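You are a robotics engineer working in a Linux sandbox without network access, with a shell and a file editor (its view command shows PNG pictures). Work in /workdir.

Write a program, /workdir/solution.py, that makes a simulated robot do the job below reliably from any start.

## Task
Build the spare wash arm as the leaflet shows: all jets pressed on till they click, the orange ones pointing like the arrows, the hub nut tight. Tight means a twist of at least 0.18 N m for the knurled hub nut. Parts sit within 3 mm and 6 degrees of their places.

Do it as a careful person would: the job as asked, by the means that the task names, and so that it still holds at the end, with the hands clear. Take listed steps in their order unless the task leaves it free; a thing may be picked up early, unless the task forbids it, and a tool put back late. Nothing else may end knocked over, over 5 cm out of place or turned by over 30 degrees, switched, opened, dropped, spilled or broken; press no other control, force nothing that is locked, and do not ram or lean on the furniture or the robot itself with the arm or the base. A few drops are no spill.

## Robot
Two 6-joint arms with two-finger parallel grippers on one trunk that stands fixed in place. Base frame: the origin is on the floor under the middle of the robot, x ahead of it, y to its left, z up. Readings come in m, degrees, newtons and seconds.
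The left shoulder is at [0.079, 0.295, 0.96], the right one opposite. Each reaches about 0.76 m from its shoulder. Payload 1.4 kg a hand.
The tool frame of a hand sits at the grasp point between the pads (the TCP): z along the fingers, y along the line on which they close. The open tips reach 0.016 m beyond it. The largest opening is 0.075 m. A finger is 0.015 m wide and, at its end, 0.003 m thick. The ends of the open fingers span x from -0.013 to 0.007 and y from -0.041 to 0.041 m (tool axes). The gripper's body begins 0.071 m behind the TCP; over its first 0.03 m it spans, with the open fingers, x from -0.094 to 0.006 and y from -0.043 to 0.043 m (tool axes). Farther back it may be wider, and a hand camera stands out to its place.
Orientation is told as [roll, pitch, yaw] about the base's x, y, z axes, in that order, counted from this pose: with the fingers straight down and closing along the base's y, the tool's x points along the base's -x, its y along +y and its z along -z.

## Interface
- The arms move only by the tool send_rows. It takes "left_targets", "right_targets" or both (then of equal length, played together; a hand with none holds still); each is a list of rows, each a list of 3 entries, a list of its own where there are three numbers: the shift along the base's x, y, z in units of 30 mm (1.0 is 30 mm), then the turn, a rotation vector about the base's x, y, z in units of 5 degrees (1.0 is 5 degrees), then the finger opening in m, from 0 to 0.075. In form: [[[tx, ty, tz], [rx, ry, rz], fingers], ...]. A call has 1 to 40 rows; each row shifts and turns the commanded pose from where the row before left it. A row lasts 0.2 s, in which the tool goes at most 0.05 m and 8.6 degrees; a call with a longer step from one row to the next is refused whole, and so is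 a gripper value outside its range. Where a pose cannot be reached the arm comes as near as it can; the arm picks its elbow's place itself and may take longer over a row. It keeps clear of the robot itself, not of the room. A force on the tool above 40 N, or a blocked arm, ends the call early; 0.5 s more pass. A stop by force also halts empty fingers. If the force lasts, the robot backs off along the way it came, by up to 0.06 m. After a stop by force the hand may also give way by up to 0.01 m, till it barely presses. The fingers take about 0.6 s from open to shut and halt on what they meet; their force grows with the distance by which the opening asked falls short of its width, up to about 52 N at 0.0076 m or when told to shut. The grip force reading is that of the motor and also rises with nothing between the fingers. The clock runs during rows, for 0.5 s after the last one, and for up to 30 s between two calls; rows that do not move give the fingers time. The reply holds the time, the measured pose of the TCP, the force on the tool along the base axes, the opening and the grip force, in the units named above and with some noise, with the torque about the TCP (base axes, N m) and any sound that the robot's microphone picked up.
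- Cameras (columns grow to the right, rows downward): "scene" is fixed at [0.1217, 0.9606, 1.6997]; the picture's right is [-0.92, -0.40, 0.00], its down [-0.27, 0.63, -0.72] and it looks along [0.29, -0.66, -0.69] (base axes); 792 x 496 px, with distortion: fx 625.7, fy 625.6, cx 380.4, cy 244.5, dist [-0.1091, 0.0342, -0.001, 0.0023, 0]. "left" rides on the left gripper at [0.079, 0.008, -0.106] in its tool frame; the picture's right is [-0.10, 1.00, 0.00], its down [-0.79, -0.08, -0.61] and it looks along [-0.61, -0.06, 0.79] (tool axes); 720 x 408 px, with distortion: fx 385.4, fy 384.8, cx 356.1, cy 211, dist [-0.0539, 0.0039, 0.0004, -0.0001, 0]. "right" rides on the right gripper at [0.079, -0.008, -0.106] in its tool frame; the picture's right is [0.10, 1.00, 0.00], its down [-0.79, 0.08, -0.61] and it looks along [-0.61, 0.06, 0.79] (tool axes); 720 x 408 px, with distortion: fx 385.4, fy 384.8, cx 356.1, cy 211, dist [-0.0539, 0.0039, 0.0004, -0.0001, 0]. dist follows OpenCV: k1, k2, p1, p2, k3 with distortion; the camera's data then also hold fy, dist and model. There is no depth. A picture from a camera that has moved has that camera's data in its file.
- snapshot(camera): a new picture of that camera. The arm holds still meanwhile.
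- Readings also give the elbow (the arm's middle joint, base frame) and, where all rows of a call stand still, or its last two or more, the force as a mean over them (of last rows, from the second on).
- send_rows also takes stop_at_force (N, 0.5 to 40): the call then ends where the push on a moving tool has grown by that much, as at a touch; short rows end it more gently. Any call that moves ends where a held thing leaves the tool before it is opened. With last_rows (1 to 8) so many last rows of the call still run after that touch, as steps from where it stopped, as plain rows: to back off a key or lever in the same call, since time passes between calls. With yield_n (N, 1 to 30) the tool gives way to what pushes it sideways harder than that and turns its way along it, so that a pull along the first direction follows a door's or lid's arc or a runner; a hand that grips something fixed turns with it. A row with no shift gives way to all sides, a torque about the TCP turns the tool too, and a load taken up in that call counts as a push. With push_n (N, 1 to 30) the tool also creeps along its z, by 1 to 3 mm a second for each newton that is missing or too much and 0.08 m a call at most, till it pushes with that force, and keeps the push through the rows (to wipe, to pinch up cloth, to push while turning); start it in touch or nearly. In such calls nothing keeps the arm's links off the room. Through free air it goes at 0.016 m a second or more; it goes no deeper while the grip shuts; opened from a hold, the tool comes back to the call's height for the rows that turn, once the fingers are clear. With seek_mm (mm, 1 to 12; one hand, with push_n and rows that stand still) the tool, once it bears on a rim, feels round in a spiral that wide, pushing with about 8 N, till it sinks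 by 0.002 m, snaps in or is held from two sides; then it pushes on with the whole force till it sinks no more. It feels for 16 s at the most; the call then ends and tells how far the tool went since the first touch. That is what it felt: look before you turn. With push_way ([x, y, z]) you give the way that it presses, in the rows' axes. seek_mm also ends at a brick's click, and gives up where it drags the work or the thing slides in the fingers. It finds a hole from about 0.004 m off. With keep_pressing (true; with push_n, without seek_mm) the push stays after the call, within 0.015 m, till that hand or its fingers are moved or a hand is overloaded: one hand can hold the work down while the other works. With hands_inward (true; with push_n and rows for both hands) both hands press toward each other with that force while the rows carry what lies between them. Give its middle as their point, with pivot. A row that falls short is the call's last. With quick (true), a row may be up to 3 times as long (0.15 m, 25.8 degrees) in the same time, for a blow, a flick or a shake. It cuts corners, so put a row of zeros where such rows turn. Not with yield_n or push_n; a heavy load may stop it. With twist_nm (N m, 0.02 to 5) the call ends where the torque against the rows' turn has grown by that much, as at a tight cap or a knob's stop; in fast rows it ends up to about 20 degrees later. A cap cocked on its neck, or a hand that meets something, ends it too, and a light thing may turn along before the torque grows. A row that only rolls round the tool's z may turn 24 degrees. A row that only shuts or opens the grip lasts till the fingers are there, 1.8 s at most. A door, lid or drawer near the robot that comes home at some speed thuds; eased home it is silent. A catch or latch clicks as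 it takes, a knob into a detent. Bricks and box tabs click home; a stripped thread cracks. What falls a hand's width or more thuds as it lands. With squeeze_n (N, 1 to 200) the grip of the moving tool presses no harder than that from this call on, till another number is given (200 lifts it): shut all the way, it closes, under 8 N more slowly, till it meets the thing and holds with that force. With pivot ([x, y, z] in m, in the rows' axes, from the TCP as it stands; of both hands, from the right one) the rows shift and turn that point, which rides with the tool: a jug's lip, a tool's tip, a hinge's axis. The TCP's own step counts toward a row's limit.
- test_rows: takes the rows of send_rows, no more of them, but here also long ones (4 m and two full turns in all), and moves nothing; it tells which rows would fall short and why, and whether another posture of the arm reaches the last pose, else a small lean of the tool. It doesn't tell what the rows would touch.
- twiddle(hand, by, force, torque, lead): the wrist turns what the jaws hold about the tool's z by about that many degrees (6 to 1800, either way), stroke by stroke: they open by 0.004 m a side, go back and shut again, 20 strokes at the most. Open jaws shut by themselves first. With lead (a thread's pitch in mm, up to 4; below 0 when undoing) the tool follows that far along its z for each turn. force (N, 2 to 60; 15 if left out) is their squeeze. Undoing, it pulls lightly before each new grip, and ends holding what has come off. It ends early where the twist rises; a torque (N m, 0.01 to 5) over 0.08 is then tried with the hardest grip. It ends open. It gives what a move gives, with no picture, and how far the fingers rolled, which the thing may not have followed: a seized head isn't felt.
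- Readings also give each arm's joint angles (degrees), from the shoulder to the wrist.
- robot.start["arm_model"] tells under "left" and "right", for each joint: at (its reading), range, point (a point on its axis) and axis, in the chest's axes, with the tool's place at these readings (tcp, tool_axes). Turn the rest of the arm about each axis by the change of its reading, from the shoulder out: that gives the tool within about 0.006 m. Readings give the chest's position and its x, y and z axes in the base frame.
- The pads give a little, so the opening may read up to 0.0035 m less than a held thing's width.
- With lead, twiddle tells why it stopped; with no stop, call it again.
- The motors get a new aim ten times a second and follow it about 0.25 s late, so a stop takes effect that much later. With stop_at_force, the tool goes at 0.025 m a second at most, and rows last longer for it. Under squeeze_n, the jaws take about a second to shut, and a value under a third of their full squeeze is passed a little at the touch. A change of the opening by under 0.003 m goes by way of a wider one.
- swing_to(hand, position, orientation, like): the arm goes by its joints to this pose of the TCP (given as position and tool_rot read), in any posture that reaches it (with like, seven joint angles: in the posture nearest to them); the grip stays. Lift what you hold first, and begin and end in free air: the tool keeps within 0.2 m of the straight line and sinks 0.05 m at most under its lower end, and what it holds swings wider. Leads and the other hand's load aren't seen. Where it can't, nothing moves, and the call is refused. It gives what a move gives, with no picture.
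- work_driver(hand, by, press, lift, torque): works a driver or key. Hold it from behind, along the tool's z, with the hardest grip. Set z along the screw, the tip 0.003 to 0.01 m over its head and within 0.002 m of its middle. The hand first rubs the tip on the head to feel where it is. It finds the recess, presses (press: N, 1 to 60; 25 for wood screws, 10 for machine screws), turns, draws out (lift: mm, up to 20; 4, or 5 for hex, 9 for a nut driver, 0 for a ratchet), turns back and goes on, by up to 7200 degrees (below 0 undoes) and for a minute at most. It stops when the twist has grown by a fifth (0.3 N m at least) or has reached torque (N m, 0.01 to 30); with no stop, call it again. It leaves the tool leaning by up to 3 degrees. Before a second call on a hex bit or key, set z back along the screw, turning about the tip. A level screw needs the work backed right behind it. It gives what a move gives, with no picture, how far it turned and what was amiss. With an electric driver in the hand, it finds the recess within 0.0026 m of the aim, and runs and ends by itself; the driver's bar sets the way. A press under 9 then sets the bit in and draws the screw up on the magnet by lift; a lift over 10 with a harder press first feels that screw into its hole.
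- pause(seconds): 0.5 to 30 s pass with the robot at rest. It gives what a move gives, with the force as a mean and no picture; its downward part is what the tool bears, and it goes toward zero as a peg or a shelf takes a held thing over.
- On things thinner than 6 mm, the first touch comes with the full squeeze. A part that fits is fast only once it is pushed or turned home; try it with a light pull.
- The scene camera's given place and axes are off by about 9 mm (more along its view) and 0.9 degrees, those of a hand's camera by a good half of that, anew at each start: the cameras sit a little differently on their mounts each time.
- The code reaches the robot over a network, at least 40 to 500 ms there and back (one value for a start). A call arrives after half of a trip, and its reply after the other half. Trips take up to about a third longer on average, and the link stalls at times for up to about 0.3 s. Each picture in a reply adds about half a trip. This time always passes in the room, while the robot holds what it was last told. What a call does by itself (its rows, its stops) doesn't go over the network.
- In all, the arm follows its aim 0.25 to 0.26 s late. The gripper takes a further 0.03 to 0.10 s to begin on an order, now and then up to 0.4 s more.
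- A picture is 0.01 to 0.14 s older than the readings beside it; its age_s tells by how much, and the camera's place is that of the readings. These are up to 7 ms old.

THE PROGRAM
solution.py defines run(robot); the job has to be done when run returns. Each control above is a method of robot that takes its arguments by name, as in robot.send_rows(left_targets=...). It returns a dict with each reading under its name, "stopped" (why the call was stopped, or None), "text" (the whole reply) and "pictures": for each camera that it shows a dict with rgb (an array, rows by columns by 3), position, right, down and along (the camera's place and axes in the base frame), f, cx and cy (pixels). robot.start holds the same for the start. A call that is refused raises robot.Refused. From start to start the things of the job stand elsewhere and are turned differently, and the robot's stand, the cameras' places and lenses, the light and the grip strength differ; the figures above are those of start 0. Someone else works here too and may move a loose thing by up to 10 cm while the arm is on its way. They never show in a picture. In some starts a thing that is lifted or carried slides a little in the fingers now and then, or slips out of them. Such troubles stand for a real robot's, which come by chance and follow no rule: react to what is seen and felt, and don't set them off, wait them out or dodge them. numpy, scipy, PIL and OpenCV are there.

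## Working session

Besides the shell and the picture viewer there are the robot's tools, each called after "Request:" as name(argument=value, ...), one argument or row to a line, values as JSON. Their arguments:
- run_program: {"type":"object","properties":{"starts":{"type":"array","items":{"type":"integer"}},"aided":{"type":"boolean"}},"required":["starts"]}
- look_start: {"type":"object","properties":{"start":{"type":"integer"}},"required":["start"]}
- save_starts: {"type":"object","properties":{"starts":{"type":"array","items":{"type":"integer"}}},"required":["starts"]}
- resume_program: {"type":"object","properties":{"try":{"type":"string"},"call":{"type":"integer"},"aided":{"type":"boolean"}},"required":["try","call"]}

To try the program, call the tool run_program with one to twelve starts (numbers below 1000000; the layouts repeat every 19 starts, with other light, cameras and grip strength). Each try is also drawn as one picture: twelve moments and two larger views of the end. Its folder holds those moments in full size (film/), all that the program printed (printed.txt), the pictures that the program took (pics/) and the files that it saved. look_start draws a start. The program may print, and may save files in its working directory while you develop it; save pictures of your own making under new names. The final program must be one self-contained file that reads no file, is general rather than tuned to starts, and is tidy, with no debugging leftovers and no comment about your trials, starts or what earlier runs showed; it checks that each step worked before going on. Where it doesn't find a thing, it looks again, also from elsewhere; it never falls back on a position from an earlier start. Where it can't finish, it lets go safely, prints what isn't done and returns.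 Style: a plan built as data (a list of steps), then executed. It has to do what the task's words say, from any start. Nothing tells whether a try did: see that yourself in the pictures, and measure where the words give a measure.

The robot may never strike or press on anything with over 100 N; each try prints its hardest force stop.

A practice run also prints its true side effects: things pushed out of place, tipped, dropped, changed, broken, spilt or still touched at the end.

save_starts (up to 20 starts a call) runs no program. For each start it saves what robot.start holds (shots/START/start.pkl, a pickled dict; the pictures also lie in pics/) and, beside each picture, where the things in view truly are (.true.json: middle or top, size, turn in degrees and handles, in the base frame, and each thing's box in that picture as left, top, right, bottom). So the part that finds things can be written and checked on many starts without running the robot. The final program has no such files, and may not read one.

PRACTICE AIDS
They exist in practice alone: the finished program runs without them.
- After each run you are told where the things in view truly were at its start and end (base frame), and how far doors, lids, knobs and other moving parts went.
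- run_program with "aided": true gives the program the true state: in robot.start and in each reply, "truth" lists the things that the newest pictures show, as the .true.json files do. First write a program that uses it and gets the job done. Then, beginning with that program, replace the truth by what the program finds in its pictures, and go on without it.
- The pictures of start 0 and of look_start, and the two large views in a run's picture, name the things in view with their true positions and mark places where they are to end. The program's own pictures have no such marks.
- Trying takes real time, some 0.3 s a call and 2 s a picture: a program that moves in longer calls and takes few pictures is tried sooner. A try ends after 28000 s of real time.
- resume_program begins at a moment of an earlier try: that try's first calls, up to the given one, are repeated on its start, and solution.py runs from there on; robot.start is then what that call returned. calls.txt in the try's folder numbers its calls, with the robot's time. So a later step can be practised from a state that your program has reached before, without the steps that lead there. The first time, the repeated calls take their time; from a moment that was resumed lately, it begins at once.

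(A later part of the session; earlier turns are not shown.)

Request:
run_program(
  starts=[19003,38004,57005,76006,95007,114008,133009,152016,171011,190000,209014,228018],
)

```text
start 19003: the program ran to its end; ended at 709 s after 410 calls; force stops 0; side effects: none; picture: runs/040_start19003/film.png
truly, at the start (base frame, m): drive jet middle [0.39, 0.057, 0.756], turned 14.0 degrees; slip ring middle [0.353, 0.14, 0.752], turned -105.0 degrees; bearing collar middle [0.422, -0.046, 0.754], turned 32.0 degrees; hub seal middle [0.531, 0.263, 0.752], turned -148.0 degrees; round jet middle [0.361, -0.02, 0.756], turned -171.0 degrees; round jet middle [0.432, 0.213, 0.756], turned 48.0 degrees; round jet middle [0.45, 0.138, 0.756], turned 121.0 degrees; round jet middle [0.609, -0.357, 0.748], turned -152.0 degrees; drive jet middle [0.582, -0.258, 0.756], turned -42.0 degrees; knurled hub nut middle [0.411, -0.265, 0.756], turned 113.0 degrees; green work board middle [0.53, 0.0, 0.744], turned -90.0 degrees; spare wash arm middle [0.565, 0.0, 0.778], turned -90.0 degrees
truly, at the end (base frame, m): drive jet middle [0.489, 0.056, 0.772], turned 88.0 degrees; slip ring middle [0.483, -0.119, 0.768], turned -147.0 degrees; bearing collar middle [0.483, -0.118, 0.778], turned 51.0 degrees; hub seal middle [0.483, -0.119, 0.788], turned 161.0 degrees; round jet middle [0.482, -0.184, 0.772], turned 158.0 degrees; round jet middle [0.483, -0.001, 0.772], turned 37.0 degrees; round jet middle [0.483, -0.054, 0.772], turned 122.0 degrees; round jet middle [0.482, -0.237, 0.772], turned -132.0 degrees; drive jet middle [0.476, -0.294, 0.772], turned -90.0 degrees; knurled hub nut middle [0.483, -0.119, 0.8], turned 121.0 degrees;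 spare wash arm middle [0.483, -0.119, 0.778], turned -90.0 degrees
look round with the left hand
look round with the right hand
bring the pegs within reach
press on round jet 1
press on round jet 2
press on round jet 3
press on round jet 4
press on drive jet 1
press on drive jet 2
bring the hub within reach
put on the slip ring
put on the bearing collar
put on the hub seal
put on the hub nut
tighten the hub nut
The hub nut holds 0.45 N m.
take the hands away
The wash arm is built.

start 38004: the program ran to its end; ended at 732 s after 382 calls; force stops 0; side effects: none; picture: runs/040_start38004/film.png
truly, at the start (base frame, m): drive jet middle [0.324, 0.096, 0.756], turned 21.0 degrees; slip ring middle [0.36, 0.306, 0.752], turned -46.0 degrees; bearing collar middle [0.4, 0.07, 0.754], turned -90.0 degrees; hub seal middle [0.441, -0.056, 0.752], turned -165.0 degrees; round jet middle [0.391, -0.027, 0.756], turned -137.0 degrees; round jet middle [0.526, 0.312, 0.756], turned -80.0 degrees; round jet middle [0.328, 0.029, 0.756], turned -178.0 degrees; round jet middle [0.327, -0.074, 0.756], turned -27.0 degrees; drive jet middle [0.443, 0.165, 0.756], turned 58.0 degrees; knurled hub nut middle [0.308, -0.023, 0.756], turned 101.0 degrees; green work board middle [0.48, 0.05, 0.744], turned -90.0 degrees; spare wash arm middle [0.515, 0.05, 0.778], turned -90.0 degrees
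truly, at the end (base frame, m): drive jet middle [0.491, -0.055, 0.772], turned -90.0 degrees; slip ring middle [0.497, 0.12, 0.768], turned -68.0 degrees; bearing collar middle [0.497, 0.119, 0.778], turned -72.0 degrees; hub seal middle [0.497, 0.119, 0.788], turned 172.0 degrees; round jet middle [0.497, 0.055, 0.772], turned -126.0 degrees; round jet middle [0.498, 0.238, 0.772], turned -81.0 degrees; round jet middle [0.497, 0.185, 0.772], turned -168.0 degrees; round jet middle [0.497, 0.002, 0.772], turned -39.0 degrees; drive jet middle [0.503, 0.295, 0.772], turned 89.0 degrees; knurled hub nut middle [0.497, 0.12, 0.8], turned 109.0 degrees; spare wash arm middle [0.497, 0.12, 0.778], turned -90.0 degrees; green work board middle [0.48, 0.05, 0.744], turned -90.0 degrees
look round with the left hand
look round with the right hand
bring the pegs within reach
press on round jet 1
press on round jet 2
press on round jet 3
press on round jet 4
press on drive jet 1
press on drive jet 2
bring the hub within reach
put on the slip ring
put on the bearing collar
put on the hub seal
put on the hub nut
tighten the hub nut
The hub nut holds 0.49 N m.
take the hands away
The wash arm is built.

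start 57005: the program ran to its end; ended at 981 s after 491 calls; force stops 0; side effects: none; picture: runs/040_start57005/film.png
truly, at the start (base frame, m): drive jet middle [0.417, 0.015, 0.756], turned 35.0 degrees; slip ring middle [0.545, 0.222, 0.752], turned -13.0 degrees; bearing collar middle [0.526, 0.111, 0.754], turned -156.0 degrees; hub seal middle [0.628, -0.204, 0.752], turned -75.0 degrees; round jet middle [0.416, 0.302, 0.756], turned -108.0 degrees; round jet middle [0.493, 0.205, 0.756], turned -34.0 degrees; round jet middle [0.425, 0.12, 0.756], turned -161.0 degrees; round jet middle [0.421, -0.211, 0.756], turned 9.0 degrees; drive jet middle [0.537, -0.133, 0.756], turned 23.0 degrees; knurled hub nut middle [0.413, -0.068, 0.756], turned -55.0 degrees; green work board middle [0.58, 0.05, 0.744], turned -90.0 degrees; spare wash arm middle [0.615, 0.05, 0.778], turned -90.0 degrees
truly, at the end (base frame, m): drive jet middle [0.486, 0.286, 0.772], turned 89.0 degrees; slip ring middle [0.48, 0.111, 0.768], turned -25.0 degrees; bearing collar middle [0.48, 0.111, 0.778], turned -138.0 degrees; hub seal middle [0.48, 0.111, 0.788], turned -50.0 degrees; round jet middle [0.481, 0.229, 0.772], turned -118.0 degrees; round jet middle [0.481, 0.176, 0.772], turned -45.0 degrees; round jet middle [0.48, 0.046, 0.772], turned -162.0 degrees; round jet middle [0.48, -0.007, 0.772], turned 28.0 degrees; drive jet middle [0.474, -0.064, 0.772], turned -89.0 degrees; knurled hub nut middle [0.48, 0.111, 0.8], turned -78.0 degrees; spare wash arm middle [0.48, 0.111, 0.778], turned -90.0 degrees
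look round with the left hand
look round with the right hand
bring the pegs within reach
press on round jet 1
press on round jet 2
press on round jet 3
press on round jet 4
press on drive jet 1
press on drive jet 2
  the fingers did not get down to the drive jet
  the fingers did not get down to the drive jet
bring the hub within reach
put on the slip ring
put on the bearing collar
put on the hub seal
put on the hub nut
tighten the hub nut
The hub nut holds 0.44 N m.
take the hands away
The wash arm is built.

start 76006: the program ran to its end; ended at 742 s after 402 calls; force stops 0; side effects: none; picture: runs/040_start76006/film.png
truly, at the start (base frame, m): drive jet middle [0.325, 0.166, 0.756], turned 170.0 degrees; slip ring middle [0.447, 0.217, 0.752], turned 9.0 degrees; bearing collar middle [0.386, 0.316, 0.754], turned -16.0 degrees; hub seal middle [0.375, -0.002, 0.752], turned -90.0 degrees; round jet middle [0.434, 0.011, 0.756], turned -126.0 degrees; round jet middle [0.322, -0.044, 0.756], turned 90.0 degrees; round jet middle [0.325, 0.048, 0.756], turned 1.0 degrees; round jet middle [0.523, -0.22, 0.756], turned 27.0 degrees; drive jet middle [0.335, -0.121, 0.756], turned -64.0 degrees; knurled hub nut middle [0.375, -0.07, 0.756], turned -90.0 degrees; green work board middle [0.48, 0.05, 0.744], turned -90.0 degrees; spare wash arm middle [0.515, 0.05, 0.778], turned -90.0 degrees
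truly, at the end (base frame, m): drive jet middle [0.476, 0.249, 0.772], turned 89.0 degrees; slip ring middle [0.469, 0.074, 0.768], turned -31.0 degrees; bearing collar middle [0.469, 0.074, 0.778], turned -48.0 degrees; hub seal middle [0.469, 0.074, 0.788], turned -84.0 degrees; round jet middle [0.468, 0.009, 0.772], turned -160.0 degrees; round jet middle [0.469, 0.139, 0.772], turned 156.0 degrees; round jet middle [0.47, 0.192, 0.772], turned 32.0 degrees; round jet middle [0.468, -0.044, 0.772], turned 50.0 degrees; drive jet middle [0.462, -0.101, 0.772], turned -90.0 degrees; knurled hub nut middle [0.469, 0.074, 0.8], turned -81.0 degrees; spare wash arm middle [0.469, 0.074, 0.778], turned -91.0 degrees; green work board middle [0.48, 0.05, 0.744], turned -90.0 degrees
look round with the left hand
look round with the right hand
bring the pegs within reach
press on round jet 1
press on round jet 2
  the round jet does not lie as noted
press on round jet 3
press on round jet 4
press on drive jet 1
press on drive jet 2
bring the hub within reach
put on the slip ring
put on the bearing collar
put on the hub seal
put on the hub nut
tighten the hub nut
The hub nut holds 0.44 N m.
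take the hands away
The wash arm is built.

start 95007: the program ran to its end; ended at 822 s after 482 calls; force stops 0; side effects: none; picture: runs/040_start95007/film.png
truly, at the start (base frame, m): drive jet middle [0.534, -0.03, 0.756], turned -98.0 degrees; slip ring middle [0.413, 0.001, 0.752], turned 116.0 degrees; bearing collar middle [0.419, -0.123, 0.754], turned -74.0 degrees; hub seal middle [0.397, -0.28, 0.751], turned -79.0 degrees; round jet middle [0.499, 0.149, 0.756], turned 95.0 degrees; round jet middle [0.547, 0.23, 0.748], turned -131.0 degrees; round jet middle [0.493, -0.459, 0.748], turned -18.0 degrees; round jet middle [0.504, -0.132, 0.756], turned -148.0 degrees; drive jet middle [0.453, -0.361, 0.756], turned -47.0 degrees; knurled hub nut middle [0.538, -0.205, 0.756], turned -164.0 degrees; green work board middle [0.58, -0.1, 0.744], turned -90.0 degrees; spare wash arm middle [0.615, -0.1, 0.778], turned -90.0 degrees
truly, at the end (base frame, m): drive jet middle [0.503, 0.031, 0.772], turned 89.0 degrees; slip ring middle [0.496, -0.144, 0.768], turned 94.0 degrees; bearing collar middle [0.495, -0.144, 0.778], turned -57.0 degrees; hub seal middle [0.496, -0.144, 0.788], turned 20.0 degrees; round jet middle [0.497, -0.079, 0.772], turned 86.0 degrees; round jet middle [0.497, -0.026, 0.772], turned -150.0 degrees; round jet middle [0.494, -0.262, 0.772], turned 10.0 degrees; round jet middle [0.495, -0.209, 0.772], turned -149.0 degrees; drive jet middle [0.488, -0.319, 0.772], turned -90.0 degrees; knurled hub nut middle [0.496, -0.144, 0.8], turned -137.0 degrees; spare wash arm middle [0.496, -0.144, 0.778], turned -91.0 degrees
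look round with the left hand
look round with the right hand
bring the pegs within reach
press on round jet 1
press on round jet 2
press on round jet 3
press on round jet 4
press on drive jet 1
press on drive jet 2
bring the hub within reach
put on the slip ring
put on the bearing collar
put on the hub seal
put on the hub nut
tighten the hub nut
The hub nut holds 0.46 N m.
take the hands away
The wash arm is built.

start 114008: the program ran to its end; ended at 906 s after 521 calls; force stops 0; side effects: none; picture: runs/040_start114008/film.png
truly, at the start (base frame, m): drive jet middle [0.544, 0.165, 0.756], turned -71.0 degrees; slip ring middle [0.556, 0.425, 0.744], turned -105.0 degrees; bearing collar middle [0.521, -0.223, 0.746], turned -72.0 degrees; hub seal middle [0.441, 0.017, 0.752], turned -161.0 degrees; round jet middle [0.544, 0.21, 0.756], turned -97.0 degrees; round jet middle [0.391, 0.25, 0.749], turned -87.0 degrees; round jet middle [0.522, 0.008, 0.756], turned -103.0 degrees; round jet middle [0.468, -0.085, 0.756], turned 116.0 degrees; drive jet middle [0.508, -0.084, 0.756], turned 8.0 degrees; knurled hub nut middle [0.468, 0.122, 0.756], turned -130.0 degrees; green work board middle [0.58, 0.1, 0.744], turned -90.0 degrees
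truly, at the end (base frame, m): drive jet middle [0.501, 0.344, 0.772], turned 90.0 degrees; slip ring middle [0.497, 0.169, 0.768], turned -134.0 degrees; bearing collar middle [0.497, 0.169, 0.778], turned -31.0 degrees; hub seal middle [0.496, 0.169, 0.788], turned -176.0 degrees; round jet middle [0.496, 0.234, 0.772], turned -118.0 degrees; round jet middle [0.496, 0.287, 0.772], turned 132.0 degrees; round jet middle [0.497, 0.051, 0.772], turned -105.0 degrees; round jet middle [0.497, 0.104, 0.772], turned 111.0 degrees; drive jet middle [0.492, -0.006, 0.772], turned -90.0 degrees; knurled hub nut middle [0.496, 0.169, 0.8], turned -129.0 degrees; spare wash arm middle [0.496, 0.169, 0.778], turned -90.0 degrees
look round with the left hand
look round with the right hand
bring the pegs within reach
press on round jet 1
press on round jet 2
press on round jet 3
press on round jet 4
press on drive jet 1
press on drive jet 2
bring the hub within reach
put on the slip ring
put on the bearing collar
put on the hub seal
put on the hub nut
tighten the hub nut
The hub nut holds 0.47 N m.
take the hands away
The wash arm is built.

start 133009: the program ran to its end; ended at 743 s after 400 calls; force stops 0; side effects: none; picture: runs/040_start133009/film.png
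truly, at the start (base frame, m): drive jet middle [0.428, 0.394, 0.748], turned 179.0 degrees; slip ring middle [0.321, 0.001, 0.752], turned 172.0 degrees; bearing collar middle [0.369, 0.398, 0.746], turned -11.0 degrees; hub seal middle [0.437, 0.156, 0.752], turned 91.0 degrees; round jet middle [0.392, -0.022, 0.756], turned 131.0 degrees; round jet middle [0.372, 0.297, 0.756], turned 87.0 degrees; round jet middle [0.302, -0.119, 0.756], turned 145.0 degrees; round jet middle [0.326, -0.202, 0.756], turned 166.0 degrees; drive jet middle [0.449, 0.03, 0.756], turned -71.0 degrees; knurled hub nut middle [0.361, -0.26, 0.748], turned -71.0 degrees; green work board middle [0.48, 0.05, 0.744], turned -90.0 degrees; spare wash arm middle [0.515, 0.05, 0.778], turned -90.0 degrees
truly, at the end (base frame, m): drive jet middle [0.475, 0.255, 0.772], turned 88.0 degrees; slip ring middle [0.465, 0.08, 0.768], turned -169.0 degrees; bearing collar middle [0.465, 0.08, 0.778], turned -68.0 degrees; hub seal middle [0.465, 0.08, 0.788], turned 96.0 degrees; round jet middle [0.467, 0.145, 0.772], turned 144.0 degrees; round jet middle [0.468, 0.198, 0.772], turned 65.0 degrees; round jet middle [0.463, 0.015, 0.772], turned 174.0 degrees; round jet middle [0.462, -0.038, 0.772], turned 175.0 degrees; drive jet middle [0.455, -0.094, 0.772], turned -91.0 degrees; knurled hub nut middle [0.465, 0.08, 0.8], turned -95.0 degrees; spare wash arm middle [0.465, 0.08, 0.778], turned -92.0 degrees; green work board middle [0.48, 0.05, 0.744], turned -90.0 degrees
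look round with the left hand
look round with the right hand
bring the pegs within reach
press on round jet 1
press on round jet 2
  the round jet slipped out of the fingers
press on round jet 3
press on round jet 4
press on drive jet 1
press on drive jet 2
bring the hub within reach
put on the slip ring
put on the bearing collar
put on the hub seal
put on the hub nut
tighten the hub nut
The hub nut holds 0.45 N m.
take the hands away
The wash arm is built.

start 152016: the program ran to its end; ended at 1043 s after 552 calls; force stops 0; side effects: none; picture: runs/040_start152016/film.png
truly, at the start (base frame, m): drive jet middle [0.636, 0.241, 0.756], turned -133.0 degrees; slip ring middle [0.541, 0.352, 0.744], turned 159.0 degrees; bearing collar middle [0.473, 0.069, 0.754], turned -9.0 degrees; hub seal middle [0.511, 0.184, 0.752], turned 127.0 degrees; round jet middle [0.476, 0.132, 0.756], turned 84.0 degrees; round jet middle [0.59, 0.297, 0.748], turned -60.0 degrees; round jet middle [0.555, 0.057, 0.756], turned -148.0 degrees; round jet middle [0.457, 0.005, 0.756], turned -52.0 degrees; drive jet middle [0.466, -0.194, 0.756], turned 86.0 degrees; knurled hub nut middle [0.589, -0.286, 0.754], turned 165.0 degrees; green work board middle [0.63, 0.0, 0.744], turned -90.0 degrees; spare wash arm middle [0.665, 0.0, 0.778], turned -90.0 degrees
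truly, at the end (base frame, m): drive jet middle [0.488, 0.044, 0.772], turned 90.0 degrees; slip ring middle [0.486, -0.131, 0.768], turned 99.0 degrees; bearing collar middle [0.485, -0.131, 0.778], turned -28.0 degrees; hub seal middle [0.486, -0.131, 0.788], turned 83.0 degrees; round jet middle [0.487, -0.196, 0.772], turned 58.0 degrees; round jet middle [0.484, -0.013, 0.772], turned -50.0 degrees; round jet middle [0.485, -0.066, 0.772], turned -144.0 degrees; round jet middle [0.488, -0.249, 0.772], turned -69.0 degrees; drive jet middle [0.484, -0.306, 0.772], turned -89.0 degrees; knurled hub nut middle [0.486, -0.131, 0.8], turned -117.0 degrees; spare wash arm middle [0.486, -0.131, 0.778], turned -89.0 degrees
look round with the left hand
look round with the right hand
bring the pegs within reach
press on round jet 1
press on round jet 2
press on round jet 3
press on round jet 4
press on drive jet 1
  the fingers did not get down to the drive jet
press on drive jet 2
  the drive jet does not lie as noted
  the drive jet does not lie as noted
bring the hub within reach
put on the slip ring
put on the bearing collar
put on the hub seal
put on the hub nut
tighten the hub nut
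The hub nut holds 0.46 N m.
take the hands away
The wash arm is built.

start 171011: the program ran to its end; ended at 1047 s after 520 calls; force stops 0; side effects: none; picture: runs/040_start171011/film.png
truly, at the start (base frame, m): drive jet middle [0.479, 0.044, 0.756], turned -59.0 degrees; slip ring middle [0.639, 0.233, 0.751], turned -81.0 degrees; bearing collar middle [0.465, -0.035, 0.754], turned 16.0 degrees; hub seal middle [0.65, -0.294, 0.752], turned -148.0 degrees; round jet middle [0.463, 0.202, 0.756], turned -129.0 degrees; round jet middle [0.545, 0.195, 0.756], turned 26.0 degrees; round jet middle [0.603, 0.032, 0.756], turned -97.0 degrees; round jet middle [0.455, -0.108, 0.756], turned 120.0 degrees; drive jet middle [0.51, -0.294, 0.756], turned 145.0 degrees; knurled hub nut middle [0.582, -0.252, 0.756], turned 135.0 degrees
truly, at the end (base frame, m): drive jet middle [0.495, 0.027, 0.772], turned 89.0 degrees; slip ring middle [0.489, -0.148, 0.768], turned 174.0 degrees; bearing collar middle [0.49, -0.148, 0.778], turned 27.0 degrees; hub seal middle [0.49, -0.148, 0.788], turned -129.0 degrees; round jet middle [0.49, -0.03, 0.772], turned -137.0 degrees; round jet middle [0.489, -0.083, 0.772], turned 9.0 degrees; round jet middle [0.489, -0.213, 0.772], turned -118.0 degrees; round jet middle [0.489, -0.266, 0.772], turned 111.0 degrees; drive jet middle [0.483, -0.323, 0.772], turned -90.0 degrees; knurled hub nut middle [0.489, -0.148, 0.8], turned 100.0 degrees; spare wash arm middle [0.489, -0.148, 0.778], turned -90.0 degrees
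look round with the left hand
look round with the right hand
bring the pegs within reach
press on round jet 1
press on round jet 2
press on round jet 3
press on round jet 4
press on drive jet 1
press on drive jet 2
bring the hub within reach
put on the slip ring
put on the bearing collar
put on the hub seal
put on the hub nut
tighten the hub nut
The hub nut holds 0.44 N m.
take the hands away
The wash arm is built.

start 190000: the program ran to its end; ended at 909 s after 498 calls; force stops 0; side effects: none; picture: runs/040_start190000/film.png
truly, at the start (base frame, m): drive jet middle [0.38, 0.006, 0.756], turned -131.0 degrees; slip ring middle [0.548, 0.338, 0.75], turned 109.0 degrees; bearing collar middle [0.537, 0.422, 0.746], turned 105.0 degrees; hub seal middle [0.46, 0.04, 0.752], turned -99.0 degrees; round jet middle [0.494, 0.22, 0.756], turned 46.0 degrees; round jet middle [0.382, 0.287, 0.756], turned 94.0 degrees; round jet middle [0.498, -0.049, 0.756], turned 63.0 degrees; round jet middle [0.362, -0.101, 0.756], turned 6.0 degrees; drive jet middle [0.344, 0.061, 0.754], turned 113.0 degrees; knurled hub nut middle [0.37, 0.134, 0.756], turned -5.0 degrees; green work board middle [0.53, 0.05, 0.744], turned -90.0 degrees; spare wash arm middle [0.565, 0.05, 0.778], turned -90.0 degrees
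truly, at the end (base frame, m): drive jet middle [0.458, 0.276, 0.772], turned 89.0 degrees; slip ring middle [0.453, 0.101, 0.768], turned 36.0 degrees; bearing collar middle [0.453, 0.101, 0.778], turned 61.0 degrees; hub seal middle [0.453, 0.101, 0.788], turned -104.0 degrees; round jet middle [0.453, 0.166, 0.772], turned 36.0 degrees; round jet middle [0.453, 0.219, 0.772], turned 97.0 degrees; round jet middle [0.453, 0.036, 0.772], turned 62.0 degrees; round jet middle [0.453, -0.017, 0.772], turned 3.0 degrees; drive jet middle [0.448, -0.074, 0.772], turned -89.0 degrees; knurled hub nut middle [0.453, 0.101, 0.8], turned -19.0 degrees; spare wash arm middle [0.453, 0.101, 0.778], turned -90.0 degrees
look round with the left hand
look round with the right hand
bring the pegs within reach
press on round jet 1
  the round jet does not lie as noted
press on round jet 2
press on round jet 3
press on round jet 4
press on drive jet 1
press on drive jet 2
bring the hub within reach
put on the slip ring
put on the bearing collar
put on the hub seal
put on the hub nut
tighten the hub nut
The hub nut holds 0.45 N m.
take the hands away
The wash arm is built.

start 209014: the program ran to its end; ended at 234 s after 113 calls; force stops 0; side effects: none; picture: runs/040_start209014/film.png
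truly, at the start (base frame, m): drive jet middle [0.437, 0.244, 0.756], turned 56.0 degrees; slip ring middle [0.526, 0.185, 0.752], turned -14.0 degrees; bearing collar middle [0.509, 0.385, 0.746], turned 1.0 degrees; hub seal middle [0.421, 0.02, 0.752], turned 71.0 degrees; round jet middle [0.439, 0.167, 0.756], turned 1.0 degrees; round jet middle [0.416, 0.349, 0.749], turned -1.0 degrees; round jet middle [0.635, -0.2, 0.756], turned -161.0 degrees; round jet middle [0.591, -0.209, 0.756], turned -147.0 degrees; drive jet middle [0.51, -0.163, 0.756], turned 81.0 degrees; knurled hub nut middle [0.556, -0.287, 0.748], turned -78.0 degrees; green work board middle [0.58, 0.05, 0.744], turned -90.0 degrees; spare wash arm middle [0.615, 0.05, 0.778], turned -90.0 degrees
truly, at the end (base frame, m): drive jet middle [0.437, 0.244, 0.756], turned 56.0 degrees; slip ring middle [0.531, 0.289, 0.752], turned -4.0 degrees; bearing collar middle [0.509, 0.385, 0.746], turned 1.0 degrees; hub seal middle [0.421, 0.02, 0.752], turned 71.0 degrees; round jet middle [0.439, 0.167, 0.756], turned 1.0 degrees; round jet middle [0.416, 0.349, 0.749], turned -1.0 degrees; round jet middle [0.635, -0.2, 0.756], turned -161.0 degrees; round jet middle [0.591, -0.209, 0.756], turned -147.0 degrees; drive jet middle [0.51, -0.163, 0.756], turned 81.0 degrees; knurled hub nut middle [0.556, -0.287, 0.748], turned -78.0 degrees
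look round with the left hand
look round with the right hand
bring the pegs within reach
press on round jet 1
  the round jet does not lie as noted
  the round jet does not lie as noted
  the round jet does not lie as noted
  the round jet does not lie as noted
  the round jet does not lie as noted
  the round jet does not lie as noted
  the round jet does not lie as noted
  the round jet does not lie as noted
Not done: press on round jet 1; press on round jet 2; press on round jet 3; press on round jet 4; press on drive jet 1; press on drive jet 2; bring the hub within reach; put on the slip ring; put on the bearing collar; put on the hub seal; put on the hub nut; tighten the hub nut; take the hands away

start 228018: the program ran to its end; ended at 855 s after 497 calls; force stops 0; side effects: none; picture: runs/040_start228018/film.png
truly, at the start (base frame, m): drive jet middle [0.509, 0.054, 0.756], turned -178.0 degrees; slip ring middle [0.356, 0.127, 0.752], turned -10.0 degrees; bearing collar middle [0.429, -0.03, 0.754], turned 135.0 degrees; hub seal middle [0.537, -0.329, 0.752], turned 151.0 degrees; round jet middle [0.449, 0.184, 0.756], turned -11.0 degrees; round jet middle [0.408, 0.152, 0.756], turned -54.0 degrees; round jet middle [0.376, -0.382, 0.748], turned -92.0 degrees; round jet middle [0.431, -0.202, 0.756], turned 54.0 degrees; drive jet middle [0.382, -0.207, 0.756], turned 147.0 degrees; knurled hub nut middle [0.363, -0.114, 0.756], turned -69.0 degrees; green work board middle [0.53, -0.05, 0.744], turned -90.0 degrees; spare wash arm middle [0.565, -0.05, 0.778], turned -90.0 degrees
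truly, at the end (base frame, m): drive jet middle [0.469, 0.086, 0.772], turned 91.0 degrees; slip ring middle [0.465, -0.09, 0.768], turned -41.0 degrees; bearing collar middle [0.466, -0.09, 0.778], turned 113.0 degrees; hub seal middle [0.466, -0.09, 0.788], turned 148.0 degrees; round jet middle [0.465, 0.028, 0.772], turned -8.0 degrees; round jet middle [0.465, -0.025, 0.772], turned -62.0 degrees; round jet middle [0.467, -0.208, 0.772], turned -68.0 degrees; round jet middle [0.467, -0.155, 0.772], turned 57.0 degrees; drive jet middle [0.463, -0.265, 0.772], turned -89.0 degrees; knurled hub nut middle [0.466, -0.09, 0.8], turned -81.0 degrees; spare wash arm middle [0.466, -0.09, 0.778], turned -89.0 degrees
look round with the left hand
look round with the right hand
bring the pegs within reach
press on round jet 1
press on round jet 2
press on round jet 3
press on round jet 4
press on drive jet 1
press on drive jet 2
bring the hub within reach
put on the slip ring
put on the bearing collar
put on the hub seal
put on the hub nut
tighten the hub nut
The hub nut holds 0.44 N m.
take the hands away
The wash arm is built.
```

```bash
cd /workdir; ls runs/040_start209014; cat runs/040_start209014/printed.txt | head -60; ls runs/040_start209014/pics | head -80; cmp solution.py dev_backup_039/solution_039.py && echo same
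```

```text
calls.txt
film
film.png
pics
printed.txt
solution.py
look round with the left hand
look round with the right hand
bring the pegs within reach
press on round jet 1
  the round jet does not lie as noted
  the round jet does not lie as noted
  the round jet does not lie as noted
  the round jet does not lie as noted
  the round jet does not lie as noted
  the round jet does not lie as noted
  the round jet does not lie as noted
  the round jet does not lie as noted
Not done: press on round jet 1; press on round jet 2; press on round jet 3; press on round jet 4; press on drive jet 1; press on drive jet 2; bring the hub within reach; put on the slip ring; put on the bearing collar; put on the hub seal; put on the hub nut; tighten the hub nut; take the hands away
000_left.json
000_left.png
000_right.json
000_right.png
000_scene.json
000_scene.png
003_left.json
003_left.png
006_left.json
006_left.png
008_left.json
008_left.png
011_left.json
011_left.png
013_left.json
013_left.png
016_left.json
016_left.png
020_right.json
020_right.png
022_right.json
022_right.png
025_right.json
025_right.png
027_right.json
027_right.png
030_right.json
030_right.png
032_right.json
032_right.png
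036_left.json
036_left.png
039_left.json
039_left.png
041_left.json
041_left.png
050_left.json
050_left.png
052_left.json
052_left.png
059_left.json
059_left.png
061_left.json
061_left.png
064_left.json
064_left.png
072_left.json
072_left.png
076_left.json
076_left.png
079_left.json
079_left.png
082_left.json
082_left.png
085_left.json
085_left.png
087_left.json
087_left.png
091_left.json
091_left.png
094_left.json
094_left.png
096_left.json
096_left.png
100_left.json
100_left.png
103_left.json
103_left.png
105_left.json
105_left.png
109_left.json
109_left.png
111_left.json
111_left.png
114_left.json
114_left.png
117_left.json
117_left.png
120_left.json
120_left.png
same
```

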